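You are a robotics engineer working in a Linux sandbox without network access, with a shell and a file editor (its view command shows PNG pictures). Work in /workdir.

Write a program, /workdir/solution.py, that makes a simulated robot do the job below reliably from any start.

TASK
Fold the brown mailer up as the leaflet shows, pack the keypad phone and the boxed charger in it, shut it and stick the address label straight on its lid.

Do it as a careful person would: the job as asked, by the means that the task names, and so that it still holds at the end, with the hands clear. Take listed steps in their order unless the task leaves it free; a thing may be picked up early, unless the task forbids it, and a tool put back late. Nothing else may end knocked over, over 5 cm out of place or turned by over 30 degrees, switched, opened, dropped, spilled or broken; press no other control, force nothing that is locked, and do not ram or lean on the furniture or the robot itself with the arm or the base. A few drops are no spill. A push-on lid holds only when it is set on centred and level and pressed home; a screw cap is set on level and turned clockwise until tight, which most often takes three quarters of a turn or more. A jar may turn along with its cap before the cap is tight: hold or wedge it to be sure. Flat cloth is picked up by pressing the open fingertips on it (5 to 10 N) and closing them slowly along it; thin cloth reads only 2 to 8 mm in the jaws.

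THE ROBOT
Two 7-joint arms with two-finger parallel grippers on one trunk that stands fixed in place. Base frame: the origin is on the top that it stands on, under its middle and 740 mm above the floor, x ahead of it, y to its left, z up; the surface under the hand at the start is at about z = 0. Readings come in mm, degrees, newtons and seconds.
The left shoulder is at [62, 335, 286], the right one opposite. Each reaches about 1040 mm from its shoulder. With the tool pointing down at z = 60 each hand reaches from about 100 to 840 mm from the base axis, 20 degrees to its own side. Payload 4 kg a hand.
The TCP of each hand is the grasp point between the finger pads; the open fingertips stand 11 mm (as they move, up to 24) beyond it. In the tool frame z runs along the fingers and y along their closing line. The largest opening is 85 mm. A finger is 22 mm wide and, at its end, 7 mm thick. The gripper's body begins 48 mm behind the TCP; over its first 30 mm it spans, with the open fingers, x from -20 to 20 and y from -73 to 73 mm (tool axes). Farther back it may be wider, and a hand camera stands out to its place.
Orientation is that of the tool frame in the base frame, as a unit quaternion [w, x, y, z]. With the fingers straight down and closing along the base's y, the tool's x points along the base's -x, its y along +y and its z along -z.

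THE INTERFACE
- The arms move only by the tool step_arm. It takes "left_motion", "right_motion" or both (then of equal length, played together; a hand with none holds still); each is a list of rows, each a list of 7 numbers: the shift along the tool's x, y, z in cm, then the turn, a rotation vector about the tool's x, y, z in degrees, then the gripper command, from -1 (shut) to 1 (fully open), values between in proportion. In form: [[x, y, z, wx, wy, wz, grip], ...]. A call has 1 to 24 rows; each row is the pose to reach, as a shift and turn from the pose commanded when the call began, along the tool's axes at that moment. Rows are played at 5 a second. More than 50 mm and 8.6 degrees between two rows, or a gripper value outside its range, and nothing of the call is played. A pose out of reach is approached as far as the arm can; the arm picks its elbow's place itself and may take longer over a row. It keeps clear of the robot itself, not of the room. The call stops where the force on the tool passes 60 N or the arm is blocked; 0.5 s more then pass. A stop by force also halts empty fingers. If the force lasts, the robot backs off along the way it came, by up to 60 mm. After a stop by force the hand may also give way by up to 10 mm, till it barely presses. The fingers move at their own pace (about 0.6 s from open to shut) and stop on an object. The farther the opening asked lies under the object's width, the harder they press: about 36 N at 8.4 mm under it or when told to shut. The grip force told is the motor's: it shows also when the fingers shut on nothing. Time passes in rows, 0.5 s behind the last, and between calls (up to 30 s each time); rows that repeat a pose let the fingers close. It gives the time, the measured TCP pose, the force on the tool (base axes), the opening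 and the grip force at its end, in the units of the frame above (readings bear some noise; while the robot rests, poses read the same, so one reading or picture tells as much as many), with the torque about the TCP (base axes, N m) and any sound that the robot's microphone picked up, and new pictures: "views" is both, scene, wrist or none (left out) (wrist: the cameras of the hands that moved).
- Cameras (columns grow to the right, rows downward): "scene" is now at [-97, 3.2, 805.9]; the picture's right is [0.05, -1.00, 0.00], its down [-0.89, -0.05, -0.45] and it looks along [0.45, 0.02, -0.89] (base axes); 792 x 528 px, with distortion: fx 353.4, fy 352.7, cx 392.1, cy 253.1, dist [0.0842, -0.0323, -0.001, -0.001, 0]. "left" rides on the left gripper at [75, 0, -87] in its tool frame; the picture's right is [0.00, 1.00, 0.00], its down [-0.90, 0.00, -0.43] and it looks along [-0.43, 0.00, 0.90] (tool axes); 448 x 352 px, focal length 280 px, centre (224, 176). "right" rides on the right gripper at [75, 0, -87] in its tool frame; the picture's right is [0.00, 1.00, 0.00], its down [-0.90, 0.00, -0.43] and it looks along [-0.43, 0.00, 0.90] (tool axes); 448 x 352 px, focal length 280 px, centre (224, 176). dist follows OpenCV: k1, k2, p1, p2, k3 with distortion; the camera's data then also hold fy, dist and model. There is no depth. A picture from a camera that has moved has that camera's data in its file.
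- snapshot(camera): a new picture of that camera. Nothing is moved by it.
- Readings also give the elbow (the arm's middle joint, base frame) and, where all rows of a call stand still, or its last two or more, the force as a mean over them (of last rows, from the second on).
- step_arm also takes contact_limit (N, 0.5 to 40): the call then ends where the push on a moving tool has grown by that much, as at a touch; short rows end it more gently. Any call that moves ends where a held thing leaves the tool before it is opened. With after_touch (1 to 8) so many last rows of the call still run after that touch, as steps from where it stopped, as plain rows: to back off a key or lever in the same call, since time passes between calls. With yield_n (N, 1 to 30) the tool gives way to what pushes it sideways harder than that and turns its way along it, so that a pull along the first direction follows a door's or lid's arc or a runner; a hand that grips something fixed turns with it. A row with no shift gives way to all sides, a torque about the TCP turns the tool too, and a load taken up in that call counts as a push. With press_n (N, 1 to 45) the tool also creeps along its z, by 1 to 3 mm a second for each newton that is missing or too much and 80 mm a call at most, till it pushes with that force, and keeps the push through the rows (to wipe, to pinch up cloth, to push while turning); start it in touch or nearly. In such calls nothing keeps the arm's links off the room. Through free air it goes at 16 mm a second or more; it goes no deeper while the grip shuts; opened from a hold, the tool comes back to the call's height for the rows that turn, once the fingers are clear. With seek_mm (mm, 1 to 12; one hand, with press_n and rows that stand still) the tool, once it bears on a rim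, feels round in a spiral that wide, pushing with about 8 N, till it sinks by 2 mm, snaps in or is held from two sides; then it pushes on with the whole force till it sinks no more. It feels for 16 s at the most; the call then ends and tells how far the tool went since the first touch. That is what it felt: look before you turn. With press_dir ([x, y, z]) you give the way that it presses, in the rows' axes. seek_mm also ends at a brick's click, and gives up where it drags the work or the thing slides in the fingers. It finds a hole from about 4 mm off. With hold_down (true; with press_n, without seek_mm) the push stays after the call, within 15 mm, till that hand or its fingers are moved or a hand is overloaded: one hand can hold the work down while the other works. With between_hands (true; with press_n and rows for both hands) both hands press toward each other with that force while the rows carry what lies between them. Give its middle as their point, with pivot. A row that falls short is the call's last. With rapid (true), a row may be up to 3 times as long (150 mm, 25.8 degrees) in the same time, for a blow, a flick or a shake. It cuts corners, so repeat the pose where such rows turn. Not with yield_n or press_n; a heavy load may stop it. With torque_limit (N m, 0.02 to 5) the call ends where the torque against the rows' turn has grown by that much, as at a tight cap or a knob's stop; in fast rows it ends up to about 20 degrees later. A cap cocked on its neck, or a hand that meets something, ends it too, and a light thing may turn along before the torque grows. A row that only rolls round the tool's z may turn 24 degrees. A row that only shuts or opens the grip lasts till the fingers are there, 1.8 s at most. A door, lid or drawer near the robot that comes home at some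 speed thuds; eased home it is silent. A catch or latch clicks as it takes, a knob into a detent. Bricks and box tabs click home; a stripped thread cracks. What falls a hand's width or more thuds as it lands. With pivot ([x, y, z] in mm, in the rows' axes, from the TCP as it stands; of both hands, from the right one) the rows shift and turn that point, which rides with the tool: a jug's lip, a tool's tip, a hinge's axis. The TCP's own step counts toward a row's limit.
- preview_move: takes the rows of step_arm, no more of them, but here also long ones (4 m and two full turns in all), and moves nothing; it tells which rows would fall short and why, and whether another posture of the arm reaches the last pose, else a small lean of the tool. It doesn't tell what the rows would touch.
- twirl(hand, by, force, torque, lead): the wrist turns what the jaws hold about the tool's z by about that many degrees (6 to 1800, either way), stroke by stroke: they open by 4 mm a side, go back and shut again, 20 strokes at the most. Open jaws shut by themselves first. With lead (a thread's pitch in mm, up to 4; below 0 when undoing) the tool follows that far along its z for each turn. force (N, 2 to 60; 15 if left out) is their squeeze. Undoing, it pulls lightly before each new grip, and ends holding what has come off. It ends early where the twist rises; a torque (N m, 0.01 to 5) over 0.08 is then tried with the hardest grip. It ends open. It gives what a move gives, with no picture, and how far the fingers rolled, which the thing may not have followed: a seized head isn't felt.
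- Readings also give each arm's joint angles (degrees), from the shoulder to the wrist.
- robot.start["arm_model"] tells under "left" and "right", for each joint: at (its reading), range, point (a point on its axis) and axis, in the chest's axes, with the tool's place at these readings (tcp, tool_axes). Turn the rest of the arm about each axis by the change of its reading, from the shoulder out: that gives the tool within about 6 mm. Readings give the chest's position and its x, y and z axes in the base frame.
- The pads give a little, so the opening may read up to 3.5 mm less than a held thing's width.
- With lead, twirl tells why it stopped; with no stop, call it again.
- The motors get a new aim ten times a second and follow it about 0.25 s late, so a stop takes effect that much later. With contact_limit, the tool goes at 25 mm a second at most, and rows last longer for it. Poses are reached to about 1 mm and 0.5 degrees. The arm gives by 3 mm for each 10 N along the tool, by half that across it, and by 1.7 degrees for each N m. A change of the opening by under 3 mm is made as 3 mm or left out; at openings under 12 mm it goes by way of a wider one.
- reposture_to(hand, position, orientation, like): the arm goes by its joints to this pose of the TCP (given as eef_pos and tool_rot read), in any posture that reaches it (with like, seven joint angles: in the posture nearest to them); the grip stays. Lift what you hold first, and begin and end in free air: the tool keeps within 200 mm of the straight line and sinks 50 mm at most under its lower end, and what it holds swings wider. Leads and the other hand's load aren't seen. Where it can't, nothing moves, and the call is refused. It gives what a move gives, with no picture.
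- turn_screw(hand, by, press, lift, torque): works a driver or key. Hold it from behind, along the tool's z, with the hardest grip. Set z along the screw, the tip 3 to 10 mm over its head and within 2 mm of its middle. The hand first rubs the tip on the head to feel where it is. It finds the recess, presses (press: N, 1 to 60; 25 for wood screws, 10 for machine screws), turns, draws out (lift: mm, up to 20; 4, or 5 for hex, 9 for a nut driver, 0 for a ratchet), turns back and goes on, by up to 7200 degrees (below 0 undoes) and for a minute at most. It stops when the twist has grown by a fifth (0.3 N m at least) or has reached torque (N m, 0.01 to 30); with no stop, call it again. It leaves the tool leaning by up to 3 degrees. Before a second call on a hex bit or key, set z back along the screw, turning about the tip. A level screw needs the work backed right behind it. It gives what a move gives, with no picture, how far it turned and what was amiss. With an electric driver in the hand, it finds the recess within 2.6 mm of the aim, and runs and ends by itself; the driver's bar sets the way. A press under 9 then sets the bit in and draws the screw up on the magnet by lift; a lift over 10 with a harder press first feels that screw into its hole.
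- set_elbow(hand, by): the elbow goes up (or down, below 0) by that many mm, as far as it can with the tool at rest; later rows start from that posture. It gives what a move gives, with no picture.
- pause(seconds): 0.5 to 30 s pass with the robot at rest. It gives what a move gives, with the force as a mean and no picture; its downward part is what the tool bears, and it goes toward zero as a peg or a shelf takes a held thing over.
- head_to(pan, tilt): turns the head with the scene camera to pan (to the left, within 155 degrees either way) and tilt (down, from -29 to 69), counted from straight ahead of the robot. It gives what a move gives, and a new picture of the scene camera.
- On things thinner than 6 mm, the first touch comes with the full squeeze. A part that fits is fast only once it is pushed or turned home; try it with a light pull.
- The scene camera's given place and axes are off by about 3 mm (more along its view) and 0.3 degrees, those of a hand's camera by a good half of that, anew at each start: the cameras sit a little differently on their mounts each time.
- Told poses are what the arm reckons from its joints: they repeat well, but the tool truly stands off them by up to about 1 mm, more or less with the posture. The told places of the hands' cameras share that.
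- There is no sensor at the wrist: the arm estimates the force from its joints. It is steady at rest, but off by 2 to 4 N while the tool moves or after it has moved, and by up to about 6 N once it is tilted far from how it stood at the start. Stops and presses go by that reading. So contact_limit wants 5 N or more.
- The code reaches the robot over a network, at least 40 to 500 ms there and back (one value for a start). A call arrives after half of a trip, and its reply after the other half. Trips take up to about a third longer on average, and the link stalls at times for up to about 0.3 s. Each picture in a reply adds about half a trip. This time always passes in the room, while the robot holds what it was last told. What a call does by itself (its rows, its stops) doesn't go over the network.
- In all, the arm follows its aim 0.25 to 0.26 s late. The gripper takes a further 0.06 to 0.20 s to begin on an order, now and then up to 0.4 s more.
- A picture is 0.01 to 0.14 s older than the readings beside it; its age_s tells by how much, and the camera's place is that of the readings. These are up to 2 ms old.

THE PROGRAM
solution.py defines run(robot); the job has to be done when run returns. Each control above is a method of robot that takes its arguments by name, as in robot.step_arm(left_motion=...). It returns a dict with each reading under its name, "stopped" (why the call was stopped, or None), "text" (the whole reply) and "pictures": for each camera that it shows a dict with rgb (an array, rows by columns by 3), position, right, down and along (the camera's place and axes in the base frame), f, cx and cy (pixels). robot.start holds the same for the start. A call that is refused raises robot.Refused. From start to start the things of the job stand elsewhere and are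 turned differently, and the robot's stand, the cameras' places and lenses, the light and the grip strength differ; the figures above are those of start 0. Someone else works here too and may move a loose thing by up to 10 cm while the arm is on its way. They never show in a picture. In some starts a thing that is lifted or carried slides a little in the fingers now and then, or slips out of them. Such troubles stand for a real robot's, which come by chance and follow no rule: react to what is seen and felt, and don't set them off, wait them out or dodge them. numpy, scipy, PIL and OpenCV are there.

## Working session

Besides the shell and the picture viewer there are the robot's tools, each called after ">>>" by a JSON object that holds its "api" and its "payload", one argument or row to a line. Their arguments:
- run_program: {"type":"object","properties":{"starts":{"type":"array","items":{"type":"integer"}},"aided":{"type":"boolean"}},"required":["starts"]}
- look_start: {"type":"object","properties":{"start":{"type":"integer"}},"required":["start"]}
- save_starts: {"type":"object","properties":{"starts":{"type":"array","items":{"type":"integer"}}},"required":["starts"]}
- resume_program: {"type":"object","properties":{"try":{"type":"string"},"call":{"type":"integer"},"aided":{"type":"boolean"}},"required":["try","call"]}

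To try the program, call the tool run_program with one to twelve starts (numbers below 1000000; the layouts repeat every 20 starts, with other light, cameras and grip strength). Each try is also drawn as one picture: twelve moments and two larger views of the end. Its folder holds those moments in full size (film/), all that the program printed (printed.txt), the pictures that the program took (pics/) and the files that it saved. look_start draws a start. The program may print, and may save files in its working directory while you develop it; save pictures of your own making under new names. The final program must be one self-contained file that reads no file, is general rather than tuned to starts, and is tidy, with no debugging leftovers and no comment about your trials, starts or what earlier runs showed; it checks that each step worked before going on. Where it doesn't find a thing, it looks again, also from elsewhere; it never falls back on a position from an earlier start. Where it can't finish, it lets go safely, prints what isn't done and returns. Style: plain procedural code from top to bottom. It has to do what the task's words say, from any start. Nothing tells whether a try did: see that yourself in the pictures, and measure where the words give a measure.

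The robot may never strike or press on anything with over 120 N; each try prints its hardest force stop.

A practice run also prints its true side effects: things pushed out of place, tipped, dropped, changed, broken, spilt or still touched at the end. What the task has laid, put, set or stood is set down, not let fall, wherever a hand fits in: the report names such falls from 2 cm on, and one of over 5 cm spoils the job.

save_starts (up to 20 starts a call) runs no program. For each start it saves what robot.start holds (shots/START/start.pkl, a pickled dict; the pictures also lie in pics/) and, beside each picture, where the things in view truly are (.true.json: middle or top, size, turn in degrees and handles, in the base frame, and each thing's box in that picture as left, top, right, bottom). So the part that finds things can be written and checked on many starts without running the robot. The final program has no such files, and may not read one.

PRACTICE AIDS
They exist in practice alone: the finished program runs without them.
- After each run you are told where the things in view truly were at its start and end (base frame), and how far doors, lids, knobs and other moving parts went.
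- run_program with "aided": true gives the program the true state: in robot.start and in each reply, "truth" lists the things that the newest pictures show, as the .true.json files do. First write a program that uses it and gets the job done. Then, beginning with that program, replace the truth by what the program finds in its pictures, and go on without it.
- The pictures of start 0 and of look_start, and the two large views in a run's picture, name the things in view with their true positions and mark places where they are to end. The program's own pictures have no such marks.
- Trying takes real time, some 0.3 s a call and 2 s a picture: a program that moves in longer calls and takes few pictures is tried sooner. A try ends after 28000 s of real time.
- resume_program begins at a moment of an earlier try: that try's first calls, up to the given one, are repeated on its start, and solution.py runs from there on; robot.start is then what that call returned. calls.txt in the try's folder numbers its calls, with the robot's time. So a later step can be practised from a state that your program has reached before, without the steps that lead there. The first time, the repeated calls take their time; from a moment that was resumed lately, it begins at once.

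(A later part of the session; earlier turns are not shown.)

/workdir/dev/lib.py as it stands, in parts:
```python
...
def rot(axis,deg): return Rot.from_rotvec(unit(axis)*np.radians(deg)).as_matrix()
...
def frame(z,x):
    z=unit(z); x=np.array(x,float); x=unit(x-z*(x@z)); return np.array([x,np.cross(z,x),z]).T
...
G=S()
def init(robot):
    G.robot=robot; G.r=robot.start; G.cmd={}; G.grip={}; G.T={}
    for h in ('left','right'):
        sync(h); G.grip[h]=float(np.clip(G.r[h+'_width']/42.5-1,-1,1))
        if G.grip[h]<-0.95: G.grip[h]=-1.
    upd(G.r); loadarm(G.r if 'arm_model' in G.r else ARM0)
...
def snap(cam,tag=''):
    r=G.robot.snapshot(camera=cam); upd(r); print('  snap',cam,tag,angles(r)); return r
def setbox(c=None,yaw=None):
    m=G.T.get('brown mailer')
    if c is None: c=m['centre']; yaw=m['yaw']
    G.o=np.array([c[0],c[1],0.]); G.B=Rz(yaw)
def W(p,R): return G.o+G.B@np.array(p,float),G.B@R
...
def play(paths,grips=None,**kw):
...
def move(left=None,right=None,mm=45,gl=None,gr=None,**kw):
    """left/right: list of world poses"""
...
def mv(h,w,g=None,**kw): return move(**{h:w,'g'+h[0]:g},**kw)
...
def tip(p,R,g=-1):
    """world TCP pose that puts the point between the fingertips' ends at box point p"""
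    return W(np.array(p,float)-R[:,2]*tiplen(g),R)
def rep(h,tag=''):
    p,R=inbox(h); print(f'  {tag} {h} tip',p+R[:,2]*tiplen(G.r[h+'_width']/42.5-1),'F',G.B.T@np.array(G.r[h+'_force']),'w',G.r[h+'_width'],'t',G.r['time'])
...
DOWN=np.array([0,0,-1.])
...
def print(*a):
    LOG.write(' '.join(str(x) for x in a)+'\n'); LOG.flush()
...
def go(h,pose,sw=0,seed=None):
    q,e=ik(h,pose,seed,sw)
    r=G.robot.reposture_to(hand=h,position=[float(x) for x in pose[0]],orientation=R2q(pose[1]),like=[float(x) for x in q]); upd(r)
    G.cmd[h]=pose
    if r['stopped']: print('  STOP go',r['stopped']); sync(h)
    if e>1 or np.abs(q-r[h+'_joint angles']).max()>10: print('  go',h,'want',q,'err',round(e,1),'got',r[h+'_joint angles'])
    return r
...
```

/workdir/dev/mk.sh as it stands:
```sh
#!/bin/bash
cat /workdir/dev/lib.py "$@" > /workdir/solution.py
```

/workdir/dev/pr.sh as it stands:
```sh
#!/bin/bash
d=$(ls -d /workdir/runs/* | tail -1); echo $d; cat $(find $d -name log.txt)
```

```bash
cd /workdir; dev/pr.sh
```

```text
/workdir/runs/008_start16
[2.2, 11.5, -39.4, 124.9, 10.0, 46.5, 144.3]
[34.9, 43.4, 0.3, 79.3, -12.2, 68.1, -40.8]
   right tip [19.8 34.8  6.4] F [-0.  -1.2  2.4] w 0.0 t 28.8
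   right tip [19.7 35.1  5.1] F [ 8.4 -6.  30.6] w 0.0 t 30.8
   left tip [  30.1 -134.9    0.3] F [1.7 0.9 1.1] w 0.0 t 33.0
  -126 left tip [  29.6 -127.1    0.8] F [ 1.3 -3.4  0.7] w 0.0 t 34.0
  -125 left tip [  29.5 -127.     0.8] F [ 0.5 -3.9  1.5] w 0.0 t 35.0
  -124 left tip [  29.5 -127.     0.8] F [ 0.2 -6.   2.3] w 0.0 t 36.0
  3 left tip [  29.6 -126.7    3.2] F [ 0.9 -6.  -0.8] w 0.0 t 37.0
  snap left  FW=2 | [401.0, 33.0, 2.0] -102.0 t0
  6 left tip [  29.5 -126.4    6. ] F [ 0.9 -5.4 -0.2] w 0.0 t 38.5
  snap left  FW=4 | [401.0, 33.0, 2.0] -102.0 t0
  10 left tip [  29.5 -126.2   10.2] F [ 0.3 -4.2 -1. ] w 0.0 t 39.9
  snap left  BW=1 FW=5 | [401.0, 33.0, 2.0] -102.0 t1
  15 left tip [  29.9 -122.1   17.2] F [ 0.7 -0.1  0.3] w 0.0 t 41.4
  snap left   | [401.0, 33.0, 2.0] -102.0 t0
  20 left tip [  30.2 -120.8   22. ] F [1.2 0.2 0.2] w 0.0 t 42.8
  snap left   | [401.0, 33.0, 2.0] -102.0 t0
  30 left tip [  29.5 -116.7   31.9] F [ 0.8  0.1 -0.9] w 0.0 t 44.3
  snap left   | [401.0, 34.0, 2.0] -102.0 t0
   right tip [18.7 36.1  5.1] F [ 6.1 -3.3 29.1] w 0.0 t 44.3
   left tip [  29.7 -140.2   35.4] F [1.4 1.1 0.3] w 0.0 t 45.7
  snap left free  | [401.0, 34.0, 2.0] -102.0 t0
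   left tip [  30.1 -139.7    7.8] F [ 0.9 -0.2  0.9] w 0.0 t 47.2
  -100 left tip [  30.1 -100.4    8.1] F [ 0.6 -0.2  0.3] w 0.0 t 48.2
  snap left   | [401.0, 34.0, 2.0] -102.0 t0
  -100 left tip [  30.2 -135.5    8.3] F [0.8 0.5 0.3] w 0.0 t 49.6
  snap left free  | [401.0, 34.0, 2.0] -102.0 t0
  -80 left tip [ 29.6 -80.4  19.8] F [ 1.3 -1.5  0.5] w 0.0 t 51.3
  snap left   | [402.0, 34.0, 2.0] -102.0 t0
  -80 left tip [  29.6 -135.1    8.2] F [1.5 0.8 1.1] w 0.0 t 52.9
  snap left free  | [402.0, 34.0, 2.0] -102.0 t0
  -70 left tip [ 30.  -69.6  20.9] F [0.2 1.  0.2] w 0.0 t 54.6
  snap left   | [402.0, 34.0, 2.0] -102.0 t0
  -70 left tip [  30.  -135.6    8.3] F [0.8 0.3 1. ] w 0.0 t 56.2
  snap left free  | [402.0, 34.0, 2.0] -102.0 t0
  snap scene   | [402.0, 34.0, 2.0] -102.0 t0
```

```bash
cd /workdir; cat > dev/e2.py <<'EOF'
def run(robot):
    init(robot); setbox()
    move(left=G.cmd['left'],right=G.cmd['right'],gl=-1,gr=-1)
    Rr=frame(rot([1,0,0],-30)@DOWN,[0,1,0]); Rl=frame(DOWN,[0,-1,0])
    go('left',tip([-100,-135,150],Rl)); print(G.r['left_joint angles'])
    go('right',tip([30,10,100],Rr)); print(G.r['right_joint angles'])
    mv('right',tip([30,10,9],Rr)); rep('right')
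    p=G.cmd['right']
    r=play({'right':[p]*6},press_n=35,hold_down=True,press_dir=list(Rr.T@DOWN)); rep('right')
    mv('left',[tip([30,-135,100],Rl),tip([30,-135,0],Rl)]); rep('left')
    mv('left',tip([30,-121,0],Rl)); rep('left')
    arc=lambda a,r:tip([30,-54-11-r*np.cos(np.radians(a)),r*np.sin(np.radians(a))],Rl)
    mv('left',[arc(a,56) for a in (3,6,10,15,20)]); rep('left'); snap('left')
    mv('left',[arc(a,56) for a in (25,30,35,40)]); rep('left'); snap('left')
    rep('right')
    mv('left',tip([30,-140,35],Rl)); rep('left'); snap('left','free')
    mv('left',tip([30,-140,8],Rl)); rep('left')
    for v,z in ((-90,35),(-70,35),(-65,40),(-50,40)):
        mv('left',[tip([30,-120,8],Rl),tip([30,v,z],Rl)]); rep('left',v); snap('left')
        mv('left',tip([30,-135,8],Rl)); rep('left',v); snap('left','free')
    snap('scene')
EOF
dev/mk.sh dev/e2.py
```

```text
(no output)
```

>>> {"api": "run_program", "payload": {
  "starts": [16],
  "aided": true
}}

```text
start 16: the program ran to its end; ended at 55 s after 31 calls; force stops 0; side effects: post box is still touched; picture: runs/009_start16/film.png
truly, at the start (base frame, mm): brown mailer middle [400.0, 33.0, 2.0], turned -102.0 degrees; keypad phone middle [161.0, 197.0, 8.0], turned -154.0 degrees; brown mailer inside top [404.0, 32.0, 3.0], turned -102.0 degrees; boxed charger middle [180.0, 412.0, 12.0], turned -1.0 degrees; address label middle [179.0, -230.0, 75.0], turned -118.0 degrees; leaflet middle [639.0, 406.0, 133.0], turned -89.0 degrees; brown mailer right back ear middle [457.0, -101.0, 2.0], turned to 0.0 degrees (shut 90.0, open 0.0); brown mailer right outer wall middle [372.0, -94.0, 2.0], turned to -0.0 degrees (shut 90.0, open 0.0); brown mailer right lid wing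 middle [542.0, -111.0, 2.0], turned to 0.0 degrees (shut 90.0, open 0.0); brown mailer right wall top middle [365.0, -128.0, 2.0], turned to 0.0 degrees (shut 90.0, open 0.0); brown mailer back wall middle [484.0, 15.0, 2.0], turned to -0.0 degrees (shut 90.0, open 0.0); brown mailer right inner wall middle [358.0, -162.0, 2.0], turned to 0.0 degrees (shut 90.0, open 0.0); brown mailer lid middle [566.0, -3.0, 2.0], turned to -0.0 degrees (shut 90.0, open 0.0); brown mailer right front ear middle [293.0, -65.0, 2.0], turned to -0.0 degrees (shut 90.0, open 0.0); brown mailer front wall middle [317.0, 51.0, 2.0], turned to 0.0 degrees (shut 90.0, open 0.0); brown mailer tuck flap middle [644.0, -21.0, 2.0], turned to -0.0 degrees (shut 90.0, open 0.0)
truly, at the end (base frame, mm): brown mailer middle [403.0, 34.0, 2.0], turned -102.0 degrees; keypad phone middle [161.0, 197.0, 8.0], turned -154.0 degrees; brown mailer inside top [407.0, 33.0, 3.0], turned -102.0 degrees; boxed charger middle [180.0, 412.0, 12.0], turned -1.0 degrees; address label middle [179.0, -230.0, 75.0], turned -118.0 degrees; brown mailer front wall middle [320.0, 52.0, 2.0], turned to 0.0 degrees (shut 90.0, open 0.0); brown mailer back wall middle [487.0, 16.0, 2.0], turned to 0.1 degrees (shut 90.0, open 0.0); brown mailer right outer wall middle [376.0, -93.0, 2.0], turned to 0.4 degrees (shut 90.0, open 0.0); brown mailer right front ear middle [296.0, -64.0, 2.0], turned to 0.0 degrees (shut 90.0, open 0.0); brown mailer right back ear middle [460.0, -100.0, 2.0], turned to 0.2 degrees (shut 90.0, open 0.0); brown mailer right wall top middle [368.0, -127.0, 2.0], turned to -0.0 degrees (shut 90.0, open 0.0); brown mailer lid middle [569.0, -2.0, 2.0], turned to -0.1 degrees (shut 90.0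, open 0.0); brown mailer left front ear middle [346.0, 168.0, 2.0], turned to 0.0 degrees (shut 90.0, open 0.0); brown mailer left back ear middle [510.0, 132.0, 2.0], turned to 0.0 degrees (shut 90.0, open 0.0); brown mailer left outer wall middle [431.0, 161.0, 2.0], turned to 0.1 degrees (shut 90.0, open 0.0); brown mailer right lid wing middle [546.0, -110.0, 2.0], turned to -0.0 degrees (shut 90.0, open 0.0)
truly, parts that move: brown mailer right back ear turns from 90 (shut) to 0 (open) degrees: 0 at the start, 0 to 0.2 on the way, 0.2 at the end; brown mailer right outer wall turns from 90 (shut) to 0 (open) degrees: -0 at the start, -0 to 0.4 on the way, 0.4 at the end; brown mailer right lid wing turns from 90 (shut) to 0 (open) degrees: 0 at the start, 0 to 0 on the way, -0 at the end; brown mailer right wall top turns from 90 (shut) to 0 (open) degrees: 0 at the start, 0 to 0 on the way, -0 at the end; brown mailer back wall turns from 90 (shut) to 0 (open) degrees: -0 at the start, -0 to 0.1 on the way, 0.1 at the end; brown mailer right inner wall turns from 90 (shut) to 0 (open) degrees: 0 at the start, 0 to 0 on the way, -0 at the end; brown mailer lid turns from 90 (shut) to 0 (open) degrees: -0 at the start, -0.1 to -0 on the way, -0.1 at the end; brown mailer right front ear turns from 90 (shut) to 0 (open) degrees: -0 at the start, -0 to -0 on the way, 0 at the end
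```

```bash
cd /workdir; dev/pr.sh
```

```text
/workdir/runs/009_start16
[2.2, 11.5, -39.4, 124.9, 10.0, 46.5, 144.3]
[30.5, 49.7, 0.3, 72.7, -19.9, 81.2, -35.0]
   right tip [30.3 10.1  8.9] F [-0.2 -1.6  1.1] w 0.0 t 28.4
   right tip [29.9 10.5  7.6] F [ 8.8 -7.  35.3] w 0.0 t 30.4
   left tip [  30.3 -135.5    0.2] F [ 1.   0.2 -0.1] w 0.0 t 32.6
   left tip [  29.7 -126.7    0.1] F [ 0.6 -9.5  3.6] w 0.0 t 33.6
   left tip [  30.1 -117.9   19.3] F [ 0.7 -0.5  0.3] w 0.0 t 35.5
  snap left   | [403.0, 34.0, 2.0] -102.0 t0
   left tip [  30.2 -107.9   36.3] F [ 0.7 -0.6 -0.5] w 0.0 t 37.5
  snap left   | [403.0, 34.0, 2.0] -102.0 t0
   right tip [28.5 12.8  7.6] F [ 6.3 -2.6 35.7] w 0.0 t 37.5
   left tip [  30.2 -140.3   35. ] F [1.3 0.5 0.4] w 0.0 t 39.0
  snap left free  | [403.0, 34.0, 2.0] -102.0 t0
   left tip [  29.7 -139.7    8.3] F [0.3 0.1 0.9] w 0.0 t 40.5
  -90 left tip [ 29.6 -90.1  35.3] F [1.1 0.3 0.3] w 0.0 t 41.7
  snap left   | [403.0, 34.0, 2.0] -102.0 t0
  -90 left tip [  30.4 -135.4    8. ] F [0.4 0.8 1.2] w 0.0 t 43.3
  snap left free  | [403.0, 34.0, 2.0] -102.0 t0
  -70 left tip [ 30.2 -70.3  35.5] F [ 1.  -0.5  0.4] w 0.0 t 45.2
  snap left   | [403.0, 34.0, 2.0] -102.0 t0
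  -70 left tip [  29.9 -135.8    8.5] F [0.1 0.3 1.1] w 0.0 t 46.9
  snap left free  | [403.0, 34.0, 2.0] -102.0 t0
  -65 left tip [ 30.2 -64.7  40.5] F [1.4 0.2 0.4] w 0.0 t 48.7
  snap left   | [403.0, 34.0, 2.0] -102.0 t0
  -65 left tip [  29.9 -136.1    8.3] F [1.  0.2 0.1] w 0.0 t 50.4
  snap left free  | [403.0, 34.0, 2.0] -102.0 t0
  -50 left tip [ 29.8 -49.5  40.1] F [ 0.2 -0.2  0.6] w 0.0 t 52.2
  snap left   | [403.0, 34.0, 2.0] -102.0 t0
  -50 left tip [  29.9 -135.1    8.1] F [ 1.5 -0.6  0.4] w 0.0 t 54.2
  snap left free  | [403.0, 34.0, 2.0] -102.0 t0
  snap scene   | [403.0, 34.0, 2.0] -102.0 t0
```

```bash
cd /workdir; sed -i 's/^def rep(h,tag=.*/import time\nT0=time.time()\n&/; s/,.t.,G.r\[.time.\])$/,"t",G.r["time"],"real",round(time.time()-T0))/' dev/lib.py
cat >> dev/lib.py <<'EOF'
def at(p,R,off):
    """world TCP pose that puts tool point off at box point p"""
    return W(np.array(p,float)-R@np.array(off,float),R)
EOF
cat > dev/e2.py <<'EOF'
def run(robot):
    init(robot); setbox([400,33],-102)
    # resumed with the right hand holding and the left above the edge
    mv('left',tip([-30,-150,60],frame(DOWN,[0,-1,0])))
    Rl=frame(rot([1,0,0],8)@DOWN,[-1,0,0])
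    s=1 if Rl[1,1]<0 else -1
    off=[0,s*42.5,11]
    mv('left',at([-60,-135,40],Rl,off),g=1); rep('left')
    mv('left',at([0,-125,1],Rl,off)); rep('left')
    mv('left',at([0,-125,0.5],Rl,off)); rep('left')
    mv('left',at([30,-125,0.5],Rl,off)); rep('left')
    mv('left',at([30,-112,0.5],Rl,off)); rep('left')
    arc=lambda a,r:at([30,-54-r*np.cos(np.radians(a)),0.5+r*np.sin(np.radians(a))],Rl,off)
    for a in (3,6,9,12,16,20,25):
        mv('left',arc(a,57)); rep('left',a); snap('left')
EOF
dev/mk.sh dev/e2.py; head -8 runs/009_start16/calls.txt
```

```text
1 1.5 s step_arm
2 17.2 s reposture_to
3 27.0 s reposture_to
4 28.4 s step_arm
5 30.4 s step_arm
6 32.6 s step_arm
7 33.6 s step_arm
8 35.5 s step_arm
```

>>> {"api": "resume_program", "payload": {
  "try": "009_start16",
  "call": 5,
  "aided": true
}}

```text
start 16: the program ran to its end; ended at 50 s after 20 calls; force stops 0; side effects: post box is still touched; picture: runs/010_start16/film.png
truly, at the start (base frame, mm): brown mailer middle [400.0, 33.0, 2.0], turned -102.0 degrees; keypad phone middle [161.0, 197.0, 8.0], turned -154.0 degrees; brown mailer inside top [404.0, 32.0, 3.0], turned -102.0 degrees; boxed charger middle [180.0, 412.0, 12.0], turned -1.0 degrees; address label middle [179.0, -230.0, 75.0], turned -118.0 degrees; leaflet middle [639.0, 406.0, 133.0], turned -89.0 degrees; brown mailer right back ear middle [457.0, -101.0, 2.0], turned to 0.0 degrees (shut 90.0, open 0.0); brown mailer right outer wall middle [372.0, -94.0, 2.0], turned to -0.0 degrees (shut 90.0, open 0.0); brown mailer right lid wing middle [542.0, -111.0, 2.0], turned to 0.0 degrees (shut 90.0, open 0.0); brown mailer right wall top middle [365.0, -128.0, 2.0], turned to 0.0 degrees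 (shut 90.0, open 0.0); brown mailer back wall middle [484.0, 15.0, 2.0], turned to -0.0 degrees (shut 90.0, open 0.0); brown mailer right inner wall middle [358.0, -162.0, 2.0], turned to 0.0 degrees (shut 90.0, open 0.0); brown mailer lid middle [566.0, -3.0, 2.0], turned to -0.0 degrees (shut 90.0, open 0.0); brown mailer right front ear middle [293.0, -65.0, 2.0], turned to -0.0 degrees (shut 90.0, open 0.0); brown mailer front wall middle [317.0, 51.0, 2.0], turned to 0.0 degrees (shut 90.0, open 0.0); brown mailer tuck flap middle [644.0, -21.0, 2.0], turned to -0.0 degrees (shut 90.0, open 0.0)
truly, at the end (base frame, mm): brown mailer middle [402.0, 34.0, 2.0], turned -102.0 degrees; keypad phone middle [161.0, 197.0, 8.0], turned -154.0 degrees; brown mailer inside top [405.0, 33.0, 3.0], turned -102.0 degrees; boxed charger middle [180.0, 412.0, 12.0], turned -1.0 degrees; address label middle [179.0, -230.0, 75.0], turned -118.0 degrees; brown mailer front wall middle [318.0, 52.0, 2.0], turned to 0.0 degrees (shut 90.0, open 0.0); brown mailer back wall middle [485.0, 15.0, 2.0], turned to 0.0 degrees (shut 90.0, open 0.0); brown mailer right front ear middle [294.0, -65.0, 2.0], turned to 0.0 degrees (shut 90.0, open 0.0); brown mailer right outer wall middle [374.0, -93.0, 2.0], turned to 0.0 degrees (shut 90.0, open 0.0); brown mailer right back ear middle [458.0, -100.0, 2.0], turned to 0.0 degrees (shut 90.0, open 0.0); brown mailer right wall top middle [366.0, -128.0, 2.0], turned to -0.0 degrees (shut 90.0, open 0.0); brown mailer lid middle [567.0, -3.0, 2.0], turned to -0.0 degrees (shut 90.0, open 0.0); brown mailer left front ear middle [345.0, 167.0, 2.0], turned to 0.0 degrees (shut 90.0, open 0.0); brown mailer left back ear middle [509.0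, 132.0, 2.0], turned to 0.0 degrees (shut 90.0, open 0.0); brown mailer left outer wall middle [429.0, 161.0, 2.0], turned to 0.0 degrees (shut 90.0, open 0.0); brown mailer right lid wing middle [544.0, -110.0, 2.0], turned to 0.0 degrees (shut 90.0, open 0.0)
truly, parts that move: brown mailer right back ear turns from 90 (shut) to 0 (open) degrees: 0 at the start, 0 to 0 on the way, 0 at the end; brown mailer right outer wall turns from 90 (shut) to 0 (open) degrees: -0 at the start, -0 to -0 on the way, 0 at the end; brown mailer right lid wing turns from 90 (shut) to 0 (open) degrees: 0 at the start, 0 to 0 on the way, 0 at the end; brown mailer right wall top turns from 90 (shut) to 0 (open) degrees: 0 at the start, 0 to 0 on the way, -0 at the end; brown mailer back wall turns from 90 (shut) to 0 (open) degrees: -0 at the start, -0 to -0 on the way, 0 at the end; brown mailer right inner wall turns from 90 (shut) to 0 (open) degrees: 0 at the start, 0 to 0 on the way, -0 at the end; brown mailer lid turns from 90 (shut) to 0 (open) degrees: -0 at the start, -0 to -0 on the way, -0 at the end; brown mailer right front ear turns from 90 (shut) to 0 (open) degrees: -0 at the start, -0 to -0 on the way, 0 at the end
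```

```bash
cd /workdir; dev/pr.sh
```

```text
/workdir/runs/010_start16
   left tip [-59.9 -93.   45.5] F [ 1.  -0.3  0.8] w 84.9 t 35.3 real 61
   left tip [ -0.7 -82.5   6.6] F [-1.7 -1.1  3.9] w 85.2 t 36.5 real 65
   left tip [ -0.4 -82.4   6.8] F [-0.3 -0.5  1.9] w 84.9 t 37.5 real 67
   left tip [ 29.1 -82.4   6.6] F [-2.3 -0.1  2.4] w 85.2 t 38.5 real 70
   left tip [ 29.8 -73.3   6. ] F [-0.3 -8.2  2.5] w 85.2 t 39.5 real 72
  3 left tip [ 29.8 -73.2   7.4] F [-1.1 -8.5 -0.7] w 85.6 t 40.5 real 75
  snap left  FW=1 | [401.0, 33.0, 2.0] -102.0 t0
  6 left tip [ 29.6 -72.9  10. ] F [-1.2 -8.1 -0.8] w 85.2 t 42.0 real 80
  snap left  FW=3 | [401.0, 33.0, 2.0] -102.0 t0
  9 left tip [ 29.7 -72.4  13. ] F [-0.8 -7.5 -0.9] w 85.2 t 43.5 real 84
  snap left  FW=6 | [401.0, 33.0, 2.0] -102.0 t0
  12 left tip [ 29.7 -71.8  15.9] F [-0.3 -8.4 -2.5] w 85.2 t 44.9 real 89
  snap left  FW=9 | [401.0, 33.0, 2.0] -102.0 t0
  16 left tip [ 29.6 -70.7  19.6] F [ 0.8 -8.3 -2.1] w 85.2 t 46.4 real 93
  snap left  FW=12 | [401.0, 34.0, 2.0] -102.0 t0
  20 left tip [ 29.3 -65.   25.6] F [1.  0.2 0.5] w 84.9 t 47.9 real 97
  snap left   | [402.0, 34.0, 2.0] -102.0 t0
  25 left tip [ 29.6 -63.2  30.7] F [0.1 0.3 0.5] w 84.9 t 49.3 real 101
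  snap left   | [402.0, 34.0, 2.0] -102.0 t0
```

```bash
cd /workdir; cat > dev/e2.py <<'EOF'
def run(robot):
    init(robot); setbox([400,33],-102)
    Rl=frame(DOWN,[0,-1,0]); off=[-11,0,24]
    mv('left',[tip([30,-135,100],Rl),tip([30,-135,-0.5],Rl)]); rep('left')
    mv('left',at([30,-106,-0.5],Rl,off)); rep('left')
    arc=lambda a,r:at([30,-54-r*np.cos(np.radians(a)),-0.5+r*np.sin(np.radians(a))],Rl,off)
    mv('left',[arc(a,52) for a in (4,8,12,16,20)]); rep('left'); snap('left')
    mv('left',[arc(a,53) for a in (25,30,35,40)]); rep('left'); snap('left')
    mv('left',[arc(a,54) for a in (45,50)]); rep('left'); snap('left')
    mv('left',arc(50,75)); rep('left'); snap('left','free')
    rep('right')
EOF
dev/mk.sh dev/e2.py
```

```text
(no output)
```

>>> {"api": "resume_program", "payload": {
  "try": "009_start16",
  "call": 5,
  "aided": true
}}

```text
start 16: the program ran to its end; ended at 41 s after 10 calls; force stops 0; side effects: post box is still touched; picture: runs/011_start16/film.png
truly, at the start (base frame, mm): brown mailer middle [400.0, 33.0, 2.0], turned -102.0 degrees; keypad phone middle [161.0, 197.0, 8.0], turned -154.0 degrees; brown mailer inside top [404.0, 32.0, 3.0], turned -102.0 degrees; boxed charger middle [180.0, 412.0, 12.0], turned -1.0 degrees; address label middle [179.0, -230.0, 75.0], turned -118.0 degrees; leaflet middle [639.0, 406.0, 133.0], turned -89.0 degrees; brown mailer right back ear middle [457.0, -101.0, 2.0], turned to 0.0 degrees (shut 90.0, open 0.0); brown mailer right outer wall middle [372.0, -94.0, 2.0], turned to -0.0 degrees (shut 90.0, open 0.0); brown mailer right lid wing middle [542.0, -111.0, 2.0], turned to 0.0 degrees (shut 90.0, open 0.0); brown mailer right wall top middle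 [365.0, -128.0, 2.0], turned to 0.0 degrees (shut 90.0, open 0.0); brown mailer back wall middle [484.0, 15.0, 2.0], turned to -0.0 degrees (shut 90.0, open 0.0); brown mailer right inner wall middle [358.0, -162.0, 2.0], turned to 0.0 degrees (shut 90.0, open 0.0); brown mailer lid middle [566.0, -3.0, 2.0], turned to -0.0 degrees (shut 90.0, open 0.0); brown mailer right front ear middle [293.0, -65.0, 2.0], turned to -0.0 degrees (shut 90.0, open 0.0); brown mailer front wall middle [317.0, 51.0, 2.0], turned to 0.0 degrees (shut 90.0, open 0.0); brown mailer tuck flap middle [644.0, -21.0, 2.0], turned to -0.0 degrees (shut 90.0, open 0.0)
truly, at the end (base frame, mm): brown mailer middle [405.0, 34.0, 2.0], turned -102.0 degrees; keypad phone middle [161.0, 197.0, 8.0], turned -154.0 degrees; brown mailer inside top [409.0, 33.0, 3.0], turned -102.0 degrees; boxed charger middle [180.0, 412.0, 12.0], turned -1.0 degrees; address label middle [179.0, -230.0, 75.0], turned -118.0 degrees; brown mailer back wall middle [489.0, 16.0, 2.0], turned to 0.1 degrees (shut 90.0, open 0.0); brown mailer front wall middle [323.0, 52.0, 10.0], turned to 15.1 degrees (shut 90.0, open 0.0); brown mailer right outer wall middle [378.0, -93.0, 2.0], turned to 0.5 degrees (shut 90.0, open 0.0); brown mailer right back ear middle [462.0, -100.0, 2.0], turned to 0.0 degrees (shut 90.0, open 0.0); brown mailer right front ear middle [299.0, -65.0, 9.0], turned to 0.0 degrees (shut 90.0, open 0.0); brown mailer right wall top middle [371.0, -127.0, 2.0], turned to -0.0 degrees (shut 90.0, open 0.0); brown mailer lid middle [571.0, -2.0, 2.0], turned to -0.1 degrees (shut 90.0, open 0.0); brown mailer left back ear middle [512.0, 133.0, 2.0], turned to 0.0 degrees (shut 90.0, open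 0.0); brown mailer left outer wall middle [433.0, 161.0, 2.0], turned to 0.1 degrees (shut 90.0, open 0.0); brown mailer right lid wing middle [548.0, -109.0, 2.0], turned to 0.1 degrees (shut 90.0, open 0.0); brown mailer left front ear middle [349.0, 168.0, 9.0], turned to 0.0 degrees (shut 90.0, open 0.0)
truly, parts that move: brown mailer right back ear turns from 90 (shut) to 0 (open) degrees: 0 at the start, 0 to 0 on the way, 0 at the end; brown mailer right outer wall turns from 90 (shut) to 0 (open) degrees: -0 at the start, -0 to 0.5 on the way, 0.5 at the end; brown mailer right lid wing turns from 90 (shut) to 0 (open) degrees: 0 at the start, 0 to 0.1 on the way, 0.1 at the end; brown mailer right wall top turns from 90 (shut) to 0 (open) degrees: 0 at the start, 0 to 0 on the way, -0 at the end; brown mailer back wall turns from 90 (shut) to 0 (open) degrees: -0 at the start, -0 to 0.1 on the way, 0.1 at the end; brown mailer right inner wall turns from 90 (shut) to 0 (open) degrees: 0 at the start, 0 to 0 on the way, -0 at the end; brown mailer lid turns from 90 (shut) to 0 (open) degrees: -0 at the start, -0.1 to -0 on the way, -0.1 at the end; brown mailer right front ear turns from 90 (shut) to 0 (open) degrees: -0 at the start, -0 to -0 on the way, 0 at the end
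```

```bash
cd /workdir; dev/pr.sh
```

```text
/workdir/runs/011_start16
   left tip [  30.6 -135.2    0. ] F [ 0.9 -0.1  5.1] w 0.0 t 32.6 real 50
   left tip [  30.  -124.8    0.4] F [  1.4 -14.6   8.6] w 0.0 t 33.6 real 54
   left tip [  29.1 -121.4   13.5] F [  2.3 -11.   -1.8] w 0.0 t 35.4 real 60
  snap left  FW=12 ROW=0 | [405.0, 34.0, 2.0] -102.0 t0
   left tip [  29.2 -114.6   32. ] F [  0.  -15.9   3. ] w 0.0 t 37.5 real 67
  snap left  FW=30 ROW=0 | [405.0, 34.0, 2.0] -102.0 t0
   left tip [  29.1 -108.7   40.7] F [ -1.2 -16.    6.8] w 0.0 t 39.2 real 72
  snap left  FW=40 ROW=0 | [405.0, 34.0, 2.0] -102.0 t0
   left tip [  29.4 -113.    56.7] F [ 0.8  0.9 -0.2] w 0.0 t 40.6 real 76
  snap left free FW=15 ROW=0 | [405.0, 34.0, 2.0] -102.0 t0
   right tip [27.4 15.   7.7] F [ 4.9 -0.2 33.5] w 0.0 t 40.6 real 77
```

```bash
cd /workdir; python3 -c "import mujoco" 2>&1 | tail -1; which gcc g++ cc; cat >> dev/lib.py <<'EOF'
def hold(h,p,R,n=35,g=-1):
    z=R[:,2]; drop=abs(R[2,0])*11+abs(R[2,1])*7
    mv(h,[tip([p[0],p[1],max(70,p[2]+drop+30)],R,g),tip([p[0],p[1],p[2]+drop-1],R,g)])
    play({h:[G.cmd[h]]*4},press_n=n,hold_down=True,press_dir=[float(x) for x in R.T@DOWN]); rep(h,'hold')
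def cs(a): return np.cos(np.radians(a)),np.sin(np.radians(a))
def up(h,dz,**kw):
    p,R=G.cmd[h]; return mv(h,(p+[0,0,dz],R),**kw)
EOF
cat > dev/e3.py <<'EOF'
def run(robot):
    init(robot); setbox([405,34],-102)
    up('right',90)
    Rr=frame(rot([0,1,0],25)@DOWN,[0,1,0])
    hold('right',[135,10,3],Rr)
    Rl=frame(DOWN,[0,-1,0]); off=[-11,0,24]
    def pt(a):
        c,s=cs(a)
        if a<=90: return at([30,-54-61*c-1.5*s,max(2,61*s-12)],Rl,off)
        return at([30,-54-50*c-1.5*s,1.5+50*s],Rl,off)
    mv('left',[at([30,-125,50],Rl,off),at([30,-120,3],Rl,off)])
    mv('left',[pt(a) for a in (15,25,35,45,60,75,90)]); rep('left'); snap('left',90)
    mv('left',pt(45)); snap('left','free')
    for A in (110,125):
        mv('left',[pt(a) for a in (70,90,100,A)]); rep('left'); snap('left',A)
        mv('left',[pt(a) for a in (90,60)]); snap('left','free')
    play({'left':[G.cmd['left']]*15}); snap('left','later')
    rep('right')
EOF
dev/mk.sh dev/e3.py; cat runs/011_start16/calls.txt | tail -3
```

```text
13 39.5 s snapshot
14 40.6 s step_arm
15 40.9 s snapshot
which: no gcc in (/usr/local/sbin:/usr/local/bin:/usr/sbin:/usr/bin:/sbin:/bin)
which: no g++ in (/usr/local/sbin:/usr/local/bin:/usr/sbin:/usr/bin:/sbin:/bin)
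which: no cc in (/usr/local/sbin:/usr/local/bin:/usr/sbin:/usr/bin:/sbin:/bin)
```

>>> {"api": "resume_program", "payload": {
  "try": "011_start16",
  "call": 15,
  "aided": true
}}

```text
start 16: the program ran to its end; ended at 64 s after 18 calls; force stops 0; side effects: post box right side is still touched; picture: runs/012_start16/film.png
truly, at the start (base frame, mm): brown mailer middle [400.0, 33.0, 2.0], turned -102.0 degrees; keypad phone middle [161.0, 197.0, 8.0], turned -154.0 degrees; brown mailer inside top [404.0, 32.0, 3.0], turned -102.0 degrees; boxed charger middle [180.0, 412.0, 12.0], turned -1.0 degrees; address label middle [179.0, -230.0, 75.0], turned -118.0 degrees; leaflet middle [639.0, 406.0, 133.0], turned -89.0 degrees; brown mailer right back ear middle [457.0, -101.0, 2.0], turned to 0.0 degrees (shut 90.0, open 0.0); brown mailer right outer wall middle [372.0, -94.0, 2.0], turned to -0.0 degrees (shut 90.0, open 0.0); brown mailer right lid wing middle [542.0, -111.0, 2.0], turned to 0.0 degrees (shut 90.0, open 0.0); brown mailer right wall top middle [365.0, -128.0, 2.0], turned to 0.0 degrees (shut 90.0, open 0.0); brown mailer back wall middle [484.0, 15.0, 2.0], turned to -0.0 degrees (shut 90.0, open 0.0); brown mailer right inner wall middle [358.0, -162.0, 2.0], turned to 0.0 degrees (shut 90.0, open 0.0); brown mailer lid middle [566.0, -3.0, 2.0], turned to -0.0 degrees (shut 90.0, open 0.0); brown mailer right front ear middle [293.0, -65.0, 2.0], turned to -0.0 degrees (shut 90.0, open 0.0); brown mailer front wall middle [317.0, 51.0, 2.0], turned to 0.0 degrees (shut 90.0, open 0.0); brown mailer tuck flap middle [644.0, -21.0, 2.0], turned to -0.0 degrees (shut 90.0, open 0.0)
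truly, at the end (base frame, mm): brown mailer middle [405.0, 34.0, 2.0], turned -102.0 degrees; keypad phone middle [161.0, 197.0, 8.0], turned -154.0 degrees; brown mailer inside top [409.0, 33.0, 3.0], turned -102.0 degrees; boxed charger middle [180.0, 412.0, 12.0], turned -1.0 degrees; address label middle [179.0, -230.0, 75.0], turned -118.0 degrees; brown mailer right wall top middle [370.0, -127.0, 1.0], turned to 2.0 degrees (shut 90.0, open 0.0); brown mailer right outer wall middle [377.0, -93.0, 1.0], turned to -0.1 degrees (shut 90.0, open 0.0); brown mailer front wall middle [339.0, 49.0, 29.0], turned to 63.0 degrees (shut 90.0, open 0.0); brown mailer right inner wall middle [362.0, -160.0, 3.0], turned to -0.0 degrees (shut 90.0, open 0.0); brown mailer right front ear middle [314.0, -67.0, 28.0], turned to 0.0 degrees (shut 90.0, open 0.0); brown mailer right back ear middle [462.0, -100.0, 2.0], turned to 0.3 degrees (shut 90.0, open 0.0); brown mailer left front ear middle [365.0, 165.0, 28.0], turned to 0.0 degrees (shut 90.0, open 0.0); brown mailer back wall middle [489.0, 16.0, 2.0], turned to 0.0 degrees (shut 90.0, open 0.0); brown mailer right lid wing middle [547.0, -110.0, 2.0], turned to 0.3 degrees (shut 90.0, open 0.0); brown mailer left outer wall middle [433.0, 161.0, 2.0], turned to 0.0 degrees (shut 90.0, open 0.0); label feeder middle [212.0, -248.0, 38.0], turned -118.0 degrees
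truly, parts that move: brown mailer right back ear turns from 90 (shut) to 0 (open) degrees: 0 at the start, 0 to 0.3 on the way, 0.3 at the end; brown mailer right outer wall turns from 90 (shut) to 0 (open) degrees: -0 at the start, -0.1 to 0.5 on the way, -0.1 at the end; brown mailer right lid wing turns from 90 (shut) to 0 (open) degrees: 0 at the start, 0 to 0.3 on the way, 0.3 at the end; brown mailer right wall top turns from 90 (shut) to 0 (open) degrees: 0 at the start, 0 to 2 on the way, 2 at the end; brown mailer back wall turns from 90 (shut) to 0 (open) degrees: -0 at the start, -0 to 0.1 on the way, 0 at the end; brown mailer right inner wall turns from 90 (shut) to 0 (open) degrees: 0 at the start, 0 to 0 on the way, -0 at the end; brown mailer lid turns from 90 (shut) to 0 (open) degrees: -0 at the start, -0.1 to -0 on the way, -0 at the end; brown mailer right front ear turns from 90 (shut) to 0 (open) degrees: -0 at the start, -0 to -0 on the way, 0 at the end
```

```bash
cd /workdir; dev/pr.sh
```

```text
/workdir/runs/012_start16
  hold right tip [137.6   4.9   2.9] F [ 4.2 -3.4 35.6] w 0.0 t 46.4 real 85
   left tip [ 31.  -67.6  49.6] F [ 1.2 -3.7  1.3] w 0.0 t 50.0 real 94
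  snap left 90 FW=89 RWT=2 | [405.0, 34.0, 2.0] -102.0 t0
  snap left free FW=46 RWT=2 | [405.0, 34.0, 2.0] -102.0 t0
   left tip [ 30.6 -51.5  47.9] F [ 0.4 -4.7  1.5] w 0.0 t 53.7 real 107
  snap left 110 FW=108 RWT=2 | [405.0, 34.0, 2.0] -102.0 t0
  snap left free FW=61 RWT=2 | [405.0, 34.0, 2.0] -102.0 t0
   left tip [ 30.6 -39.2  42.5] F [ 1.3 -5.6  1.1] w 0.0 t 57.4 real 118
  snap left 125 FW=124 RWT=2 | [405.0, 34.0, 2.0] -102.0 t0
  snap left free FW=63 RWT=2 | [405.0, 34.0, 2.0] -102.0 t0
  snap left later FW=63 RWT=2 | [405.0, 34.0, 2.0] -102.0 t0
   right tip [137.2   5.2   2.9] F [ 3.3 -2.9 35.2] w 0.0 t 63.4 real 133
```

```bash
cd /workdir; cat > dev/e3.py <<'EOF'
def run(robot):
    init(robot); setbox([405,34],-102)
    rep('left','start')
    up('right',90)
    Rr=frame(rot([0,1,0],25)@DOWN,[0,1,0])
    hold('right',[135,40,3],Rr)
    Rl=frame(DOWN,[0,-1,0]); off=[-11,0,24]
    def pt(a):
        c,s=cs(a)
        if a<=90: return at([30,-54-61*c-1.5*s,max(2,61*s-12)],Rl,off)
        return at([30,-54-50*c-1.5*s,1.5+50*s-1.5*c],Rl,off)
    mv('left',[at([30,-125,50],Rl,off),at([30,-120,3],Rl,off)])
    mv('left',[pt(a) for a in (15,25,35,45,60,75,90)])
    for A,n in ((145,0),(145,0),(145,25),(165,0),(176,0)):
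        mv('left',[pt(a) for a in (90,110,130,145,A)]); rep('left')
        if n: robot.pause(seconds=5); 
        snap('left',A)
        mv('left',[pt(a) for a in (145,120,90,55)]); snap('left','free')
    robot.pause(seconds=4); snap('left','later')
    rep('right')
EOF
dev/mk.sh dev/e3.py
```

```text
(no output)
```

>>> {"api": "resume_program", "payload": {
  "try": "011_start16",
  "call": 15,
  "aided": true
}}

```text
start 16: the program ran to its end; ended at 83 s after 28 calls; force stops 1, the hardest at 60 N; side effects: post box right side is still touched; picture: runs/013_start16/film.png
truly, at the start (base frame, mm): brown mailer middle [400.0, 33.0, 2.0], turned -102.0 degrees; keypad phone middle [161.0, 197.0, 8.0], turned -154.0 degrees; brown mailer inside top [404.0, 32.0, 3.0], turned -102.0 degrees; boxed charger middle [180.0, 412.0, 12.0], turned -1.0 degrees; address label middle [179.0, -230.0, 75.0], turned -118.0 degrees; leaflet middle [639.0, 406.0, 133.0], turned -89.0 degrees; brown mailer right back ear middle [457.0, -101.0, 2.0], turned to 0.0 degrees (shut 90.0, open 0.0); brown mailer right outer wall middle [372.0, -94.0, 2.0], turned to -0.0 degrees (shut 90.0, open 0.0); brown mailer right lid wing middle [542.0, -111.0, 2.0], turned to 0.0 degrees (shut 90.0, open 0.0); brown mailer right wall top middle [365.0, -128.0, 2.0], turned to 0.0 degrees (shut 90.0, open 0.0); brown mailer back wall middle [484.0, 15.0, 2.0], turned to -0.0 degrees (shut 90.0, open 0.0); brown mailer right inner wall middle [358.0, -162.0, 2.0], turned to 0.0 degrees (shut 90.0, open 0.0); brown mailer lid middle [566.0, -3.0, 2.0], turned to -0.0 degrees (shut 90.0, open 0.0); brown mailer right front ear middle [293.0, -65.0, 2.0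], turned to -0.0 degrees (shut 90.0, open 0.0); brown mailer front wall middle [317.0, 51.0, 2.0], turned to 0.0 degrees (shut 90.0, open 0.0); brown mailer tuck flap middle [644.0, -21.0, 2.0], turned to -0.0 degrees (shut 90.0, open 0.0)
truly, at the end (base frame, mm): brown mailer middle [414.0, 33.0, 2.0], turned -104.0 degrees; keypad phone middle [161.0, 197.0, 8.0], turned -154.0 degrees; brown mailer inside top [417.0, 32.0, 3.0], turned -104.0 degrees; boxed charger middle [180.0, 412.0, 12.0], turned -1.0 degrees; address label middle [179.0, -230.0, 75.0], turned -118.0 degrees; brown mailer right wall top middle [374.0, -127.0, 2.0], turned to 1.2 degrees (shut 90.0, open 0.0); brown mailer right outer wall middle [383.0, -93.0, 2.0], turned to -0.0 degrees (shut 90.0, open 0.0); brown mailer right inner wall middle [366.0, -160.0, 2.0], turned to -0.0 degrees (shut 90.0, open 0.0); brown mailer right back ear middle [467.0, -102.0, 2.0], turned to 0.9 degrees (shut 90.0, open 0.0); brown mailer front wall middle [359.0, 47.0, 33.0], turned to 85.4 degrees (shut 90.0, open 0.0); brown mailer right front ear middle [328.0, -68.0, 31.0], turned to -6.0 degrees (shut 90.0, open 0.0); brown mailer right lid wing middle [552.0, -114.0, 2.0], turned to 0.7 degrees (shut 90.0, open 0.0); brown mailer back wall middle [497.0, 13.0, 2.0], turned to 0.0 degrees (shut 90.0, open 0.0); brown mailer left front ear middle [384.0, 163.0, 31.0], turned to -5.9 degrees (shut 90.0, open 0.0); brown mailer lid middle [578.0, -7.0, 2.0], turned to -0.0 degrees (shut 90.0, open 0.0); brown mailer left outer wall middle [444.0, 160.0, 2.0], turned to 0.0 degrees (shut 90.0, open 0.0)
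truly, parts that move: brown mailer right back ear turns from 90 (shut) to 0 (open) degrees: 0 at the start, 0 to 0.9 on the way, 0.9 at the end; brown mailer right outer wall turns from 90 (shut) to 0 (open) degrees: -0 at the start, -0.2 to 0.5 on the way, -0 at the end; brown mailer right lid wing turns from 90 (shut) to 0 (open) degrees: 0 at the start, 0 to 0.8 on the way, 0.7 at the end; brown mailer right wall top turns from 90 (shut) to 0 (open) degrees: 0 at the start, 0 to 2.1 on the way, 1.2 at the end; brown mailer back wall turns from 90 (shut) to 0 (open) degrees: -0 at the start, -0 to 0.1 on the way, 0 at the end; brown mailer right inner wall turns from 90 (shut) to 0 (open) degrees: 0 at the start, 0 to 0 on the way, -0 at the end; brown mailer lid turns from 90 (shut) to 0 (open) degrees: -0 at the start, -0.1 to -0 on the way, -0 at the end; brown mailer right front ear turns from 90 (shut) to 0 (open) degrees: -0 at the start, -17.1 to -0 on the way, -6 at the end
```

```bash
cd /workdir; dev/pr.sh
```

```text
/workdir/runs/013_start16
  start left tip [  31.4 -117.8   56.6] F [ 1.   0.8 -0.2] w 0.0 t 40.9 real 1
  hold right tip [138.5  34.7   2.7] F [ 5.  -4.9 34.8] w 0.0 t 46.3 real 13
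   left tip [ 30.9 -27.3  33.7] F [ 1.6 -7.2  6.3] w 0.0 t 51.7 real 29
  snap left 145 FW=139 LFE=-5 RBE=1 RFE=-5 RLW=1 RWT=2 | [408.0, 34.0, 2.0] -103.0 t0
  snap left free FW=73 LFE=-1 RBE=1 RFE=-1 RLW=1 RWT=2 | [409.0, 34.0, 2.0] -103.0 t0
   left tip [ 31.2 -26.2  33.9] F [ 0.9 -6.8  7.8] w 0.0 t 56.0 real 44
  snap left 145 FW=140 LFE=-5 RBE=1 RFE=-6 RLW=1 RWT=2 | [409.0, 34.0, 2.0] -103.0 t0
  snap left free FW=78 LFE=-1 RBE=1 RFE=-1 RLW=1 RWT=2 | [409.0, 34.0, 2.0] -103.0 t0
   left tip [ 31.2 -26.2  34.1] F [ 0.5 -6.4  7.8] w 0.0 t 60.3 real 59
  snap left 145 FW=140 LFE=-8 RBE=1 RFE=-8 RLW=1 RWT=2 | [409.0, 34.0, 2.0] -104.0 t0
  snap left free FW=83 LFE=-0 RBE=1 RFE=-0 RLW=1 RWT=2 | [409.0, 35.0, 2.0] -104.0 t0
   left tip [ 31.1 -23.1  30.4] F [ -3.5 -18.4  35.4] w 0.0 t 70.5 real 88
  snap left 165 FW=146 LFE=-13 RBE=1 RFE=-14 RLW=1 RWT=2 | [409.0, 34.0, 2.0] -104.0 t0
  snap left free FW=85 LFE=-6 RBE=1 RFE=-6 RLW=1 RWT=2 | [409.0, 34.0, 2.0] -104.0 t0
  STOP stopped in row 5 (left hand): the force on the tool passed its limit at 60 N (the readings are from after the stop); the commanded pose is now the measured one
   left tip [ 31.3 -19.6  30.4] F [ 0.3 -1.7  8.6] w 0.0 t 75.4 real 105
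  snap left 176 FW=144 LFE=-17 RBE=1 RFE=-17 RLW=1 RWT=1 | [414.0, 33.0, 2.0] -104.0 t0
  TXT ['stops so far: 1, the hardest at 60 N']
  snap left free FW=85 LFE=-6 RBE=1 RFE=-6 RLW=1 RWT=1 | [414.0, 33.0, 2.0] -104.0 t0
  snap left later FW=85 LFE=-6 RBE=1 RFE=-6 RLW=1 RWT=1 | [414.0, 33.0, 2.0] -104.0 t0
   right tip [138.7  36.2   4.2] F [ 1.3 -0.3  5.6] w 0.0 t 77.5 real 126
```

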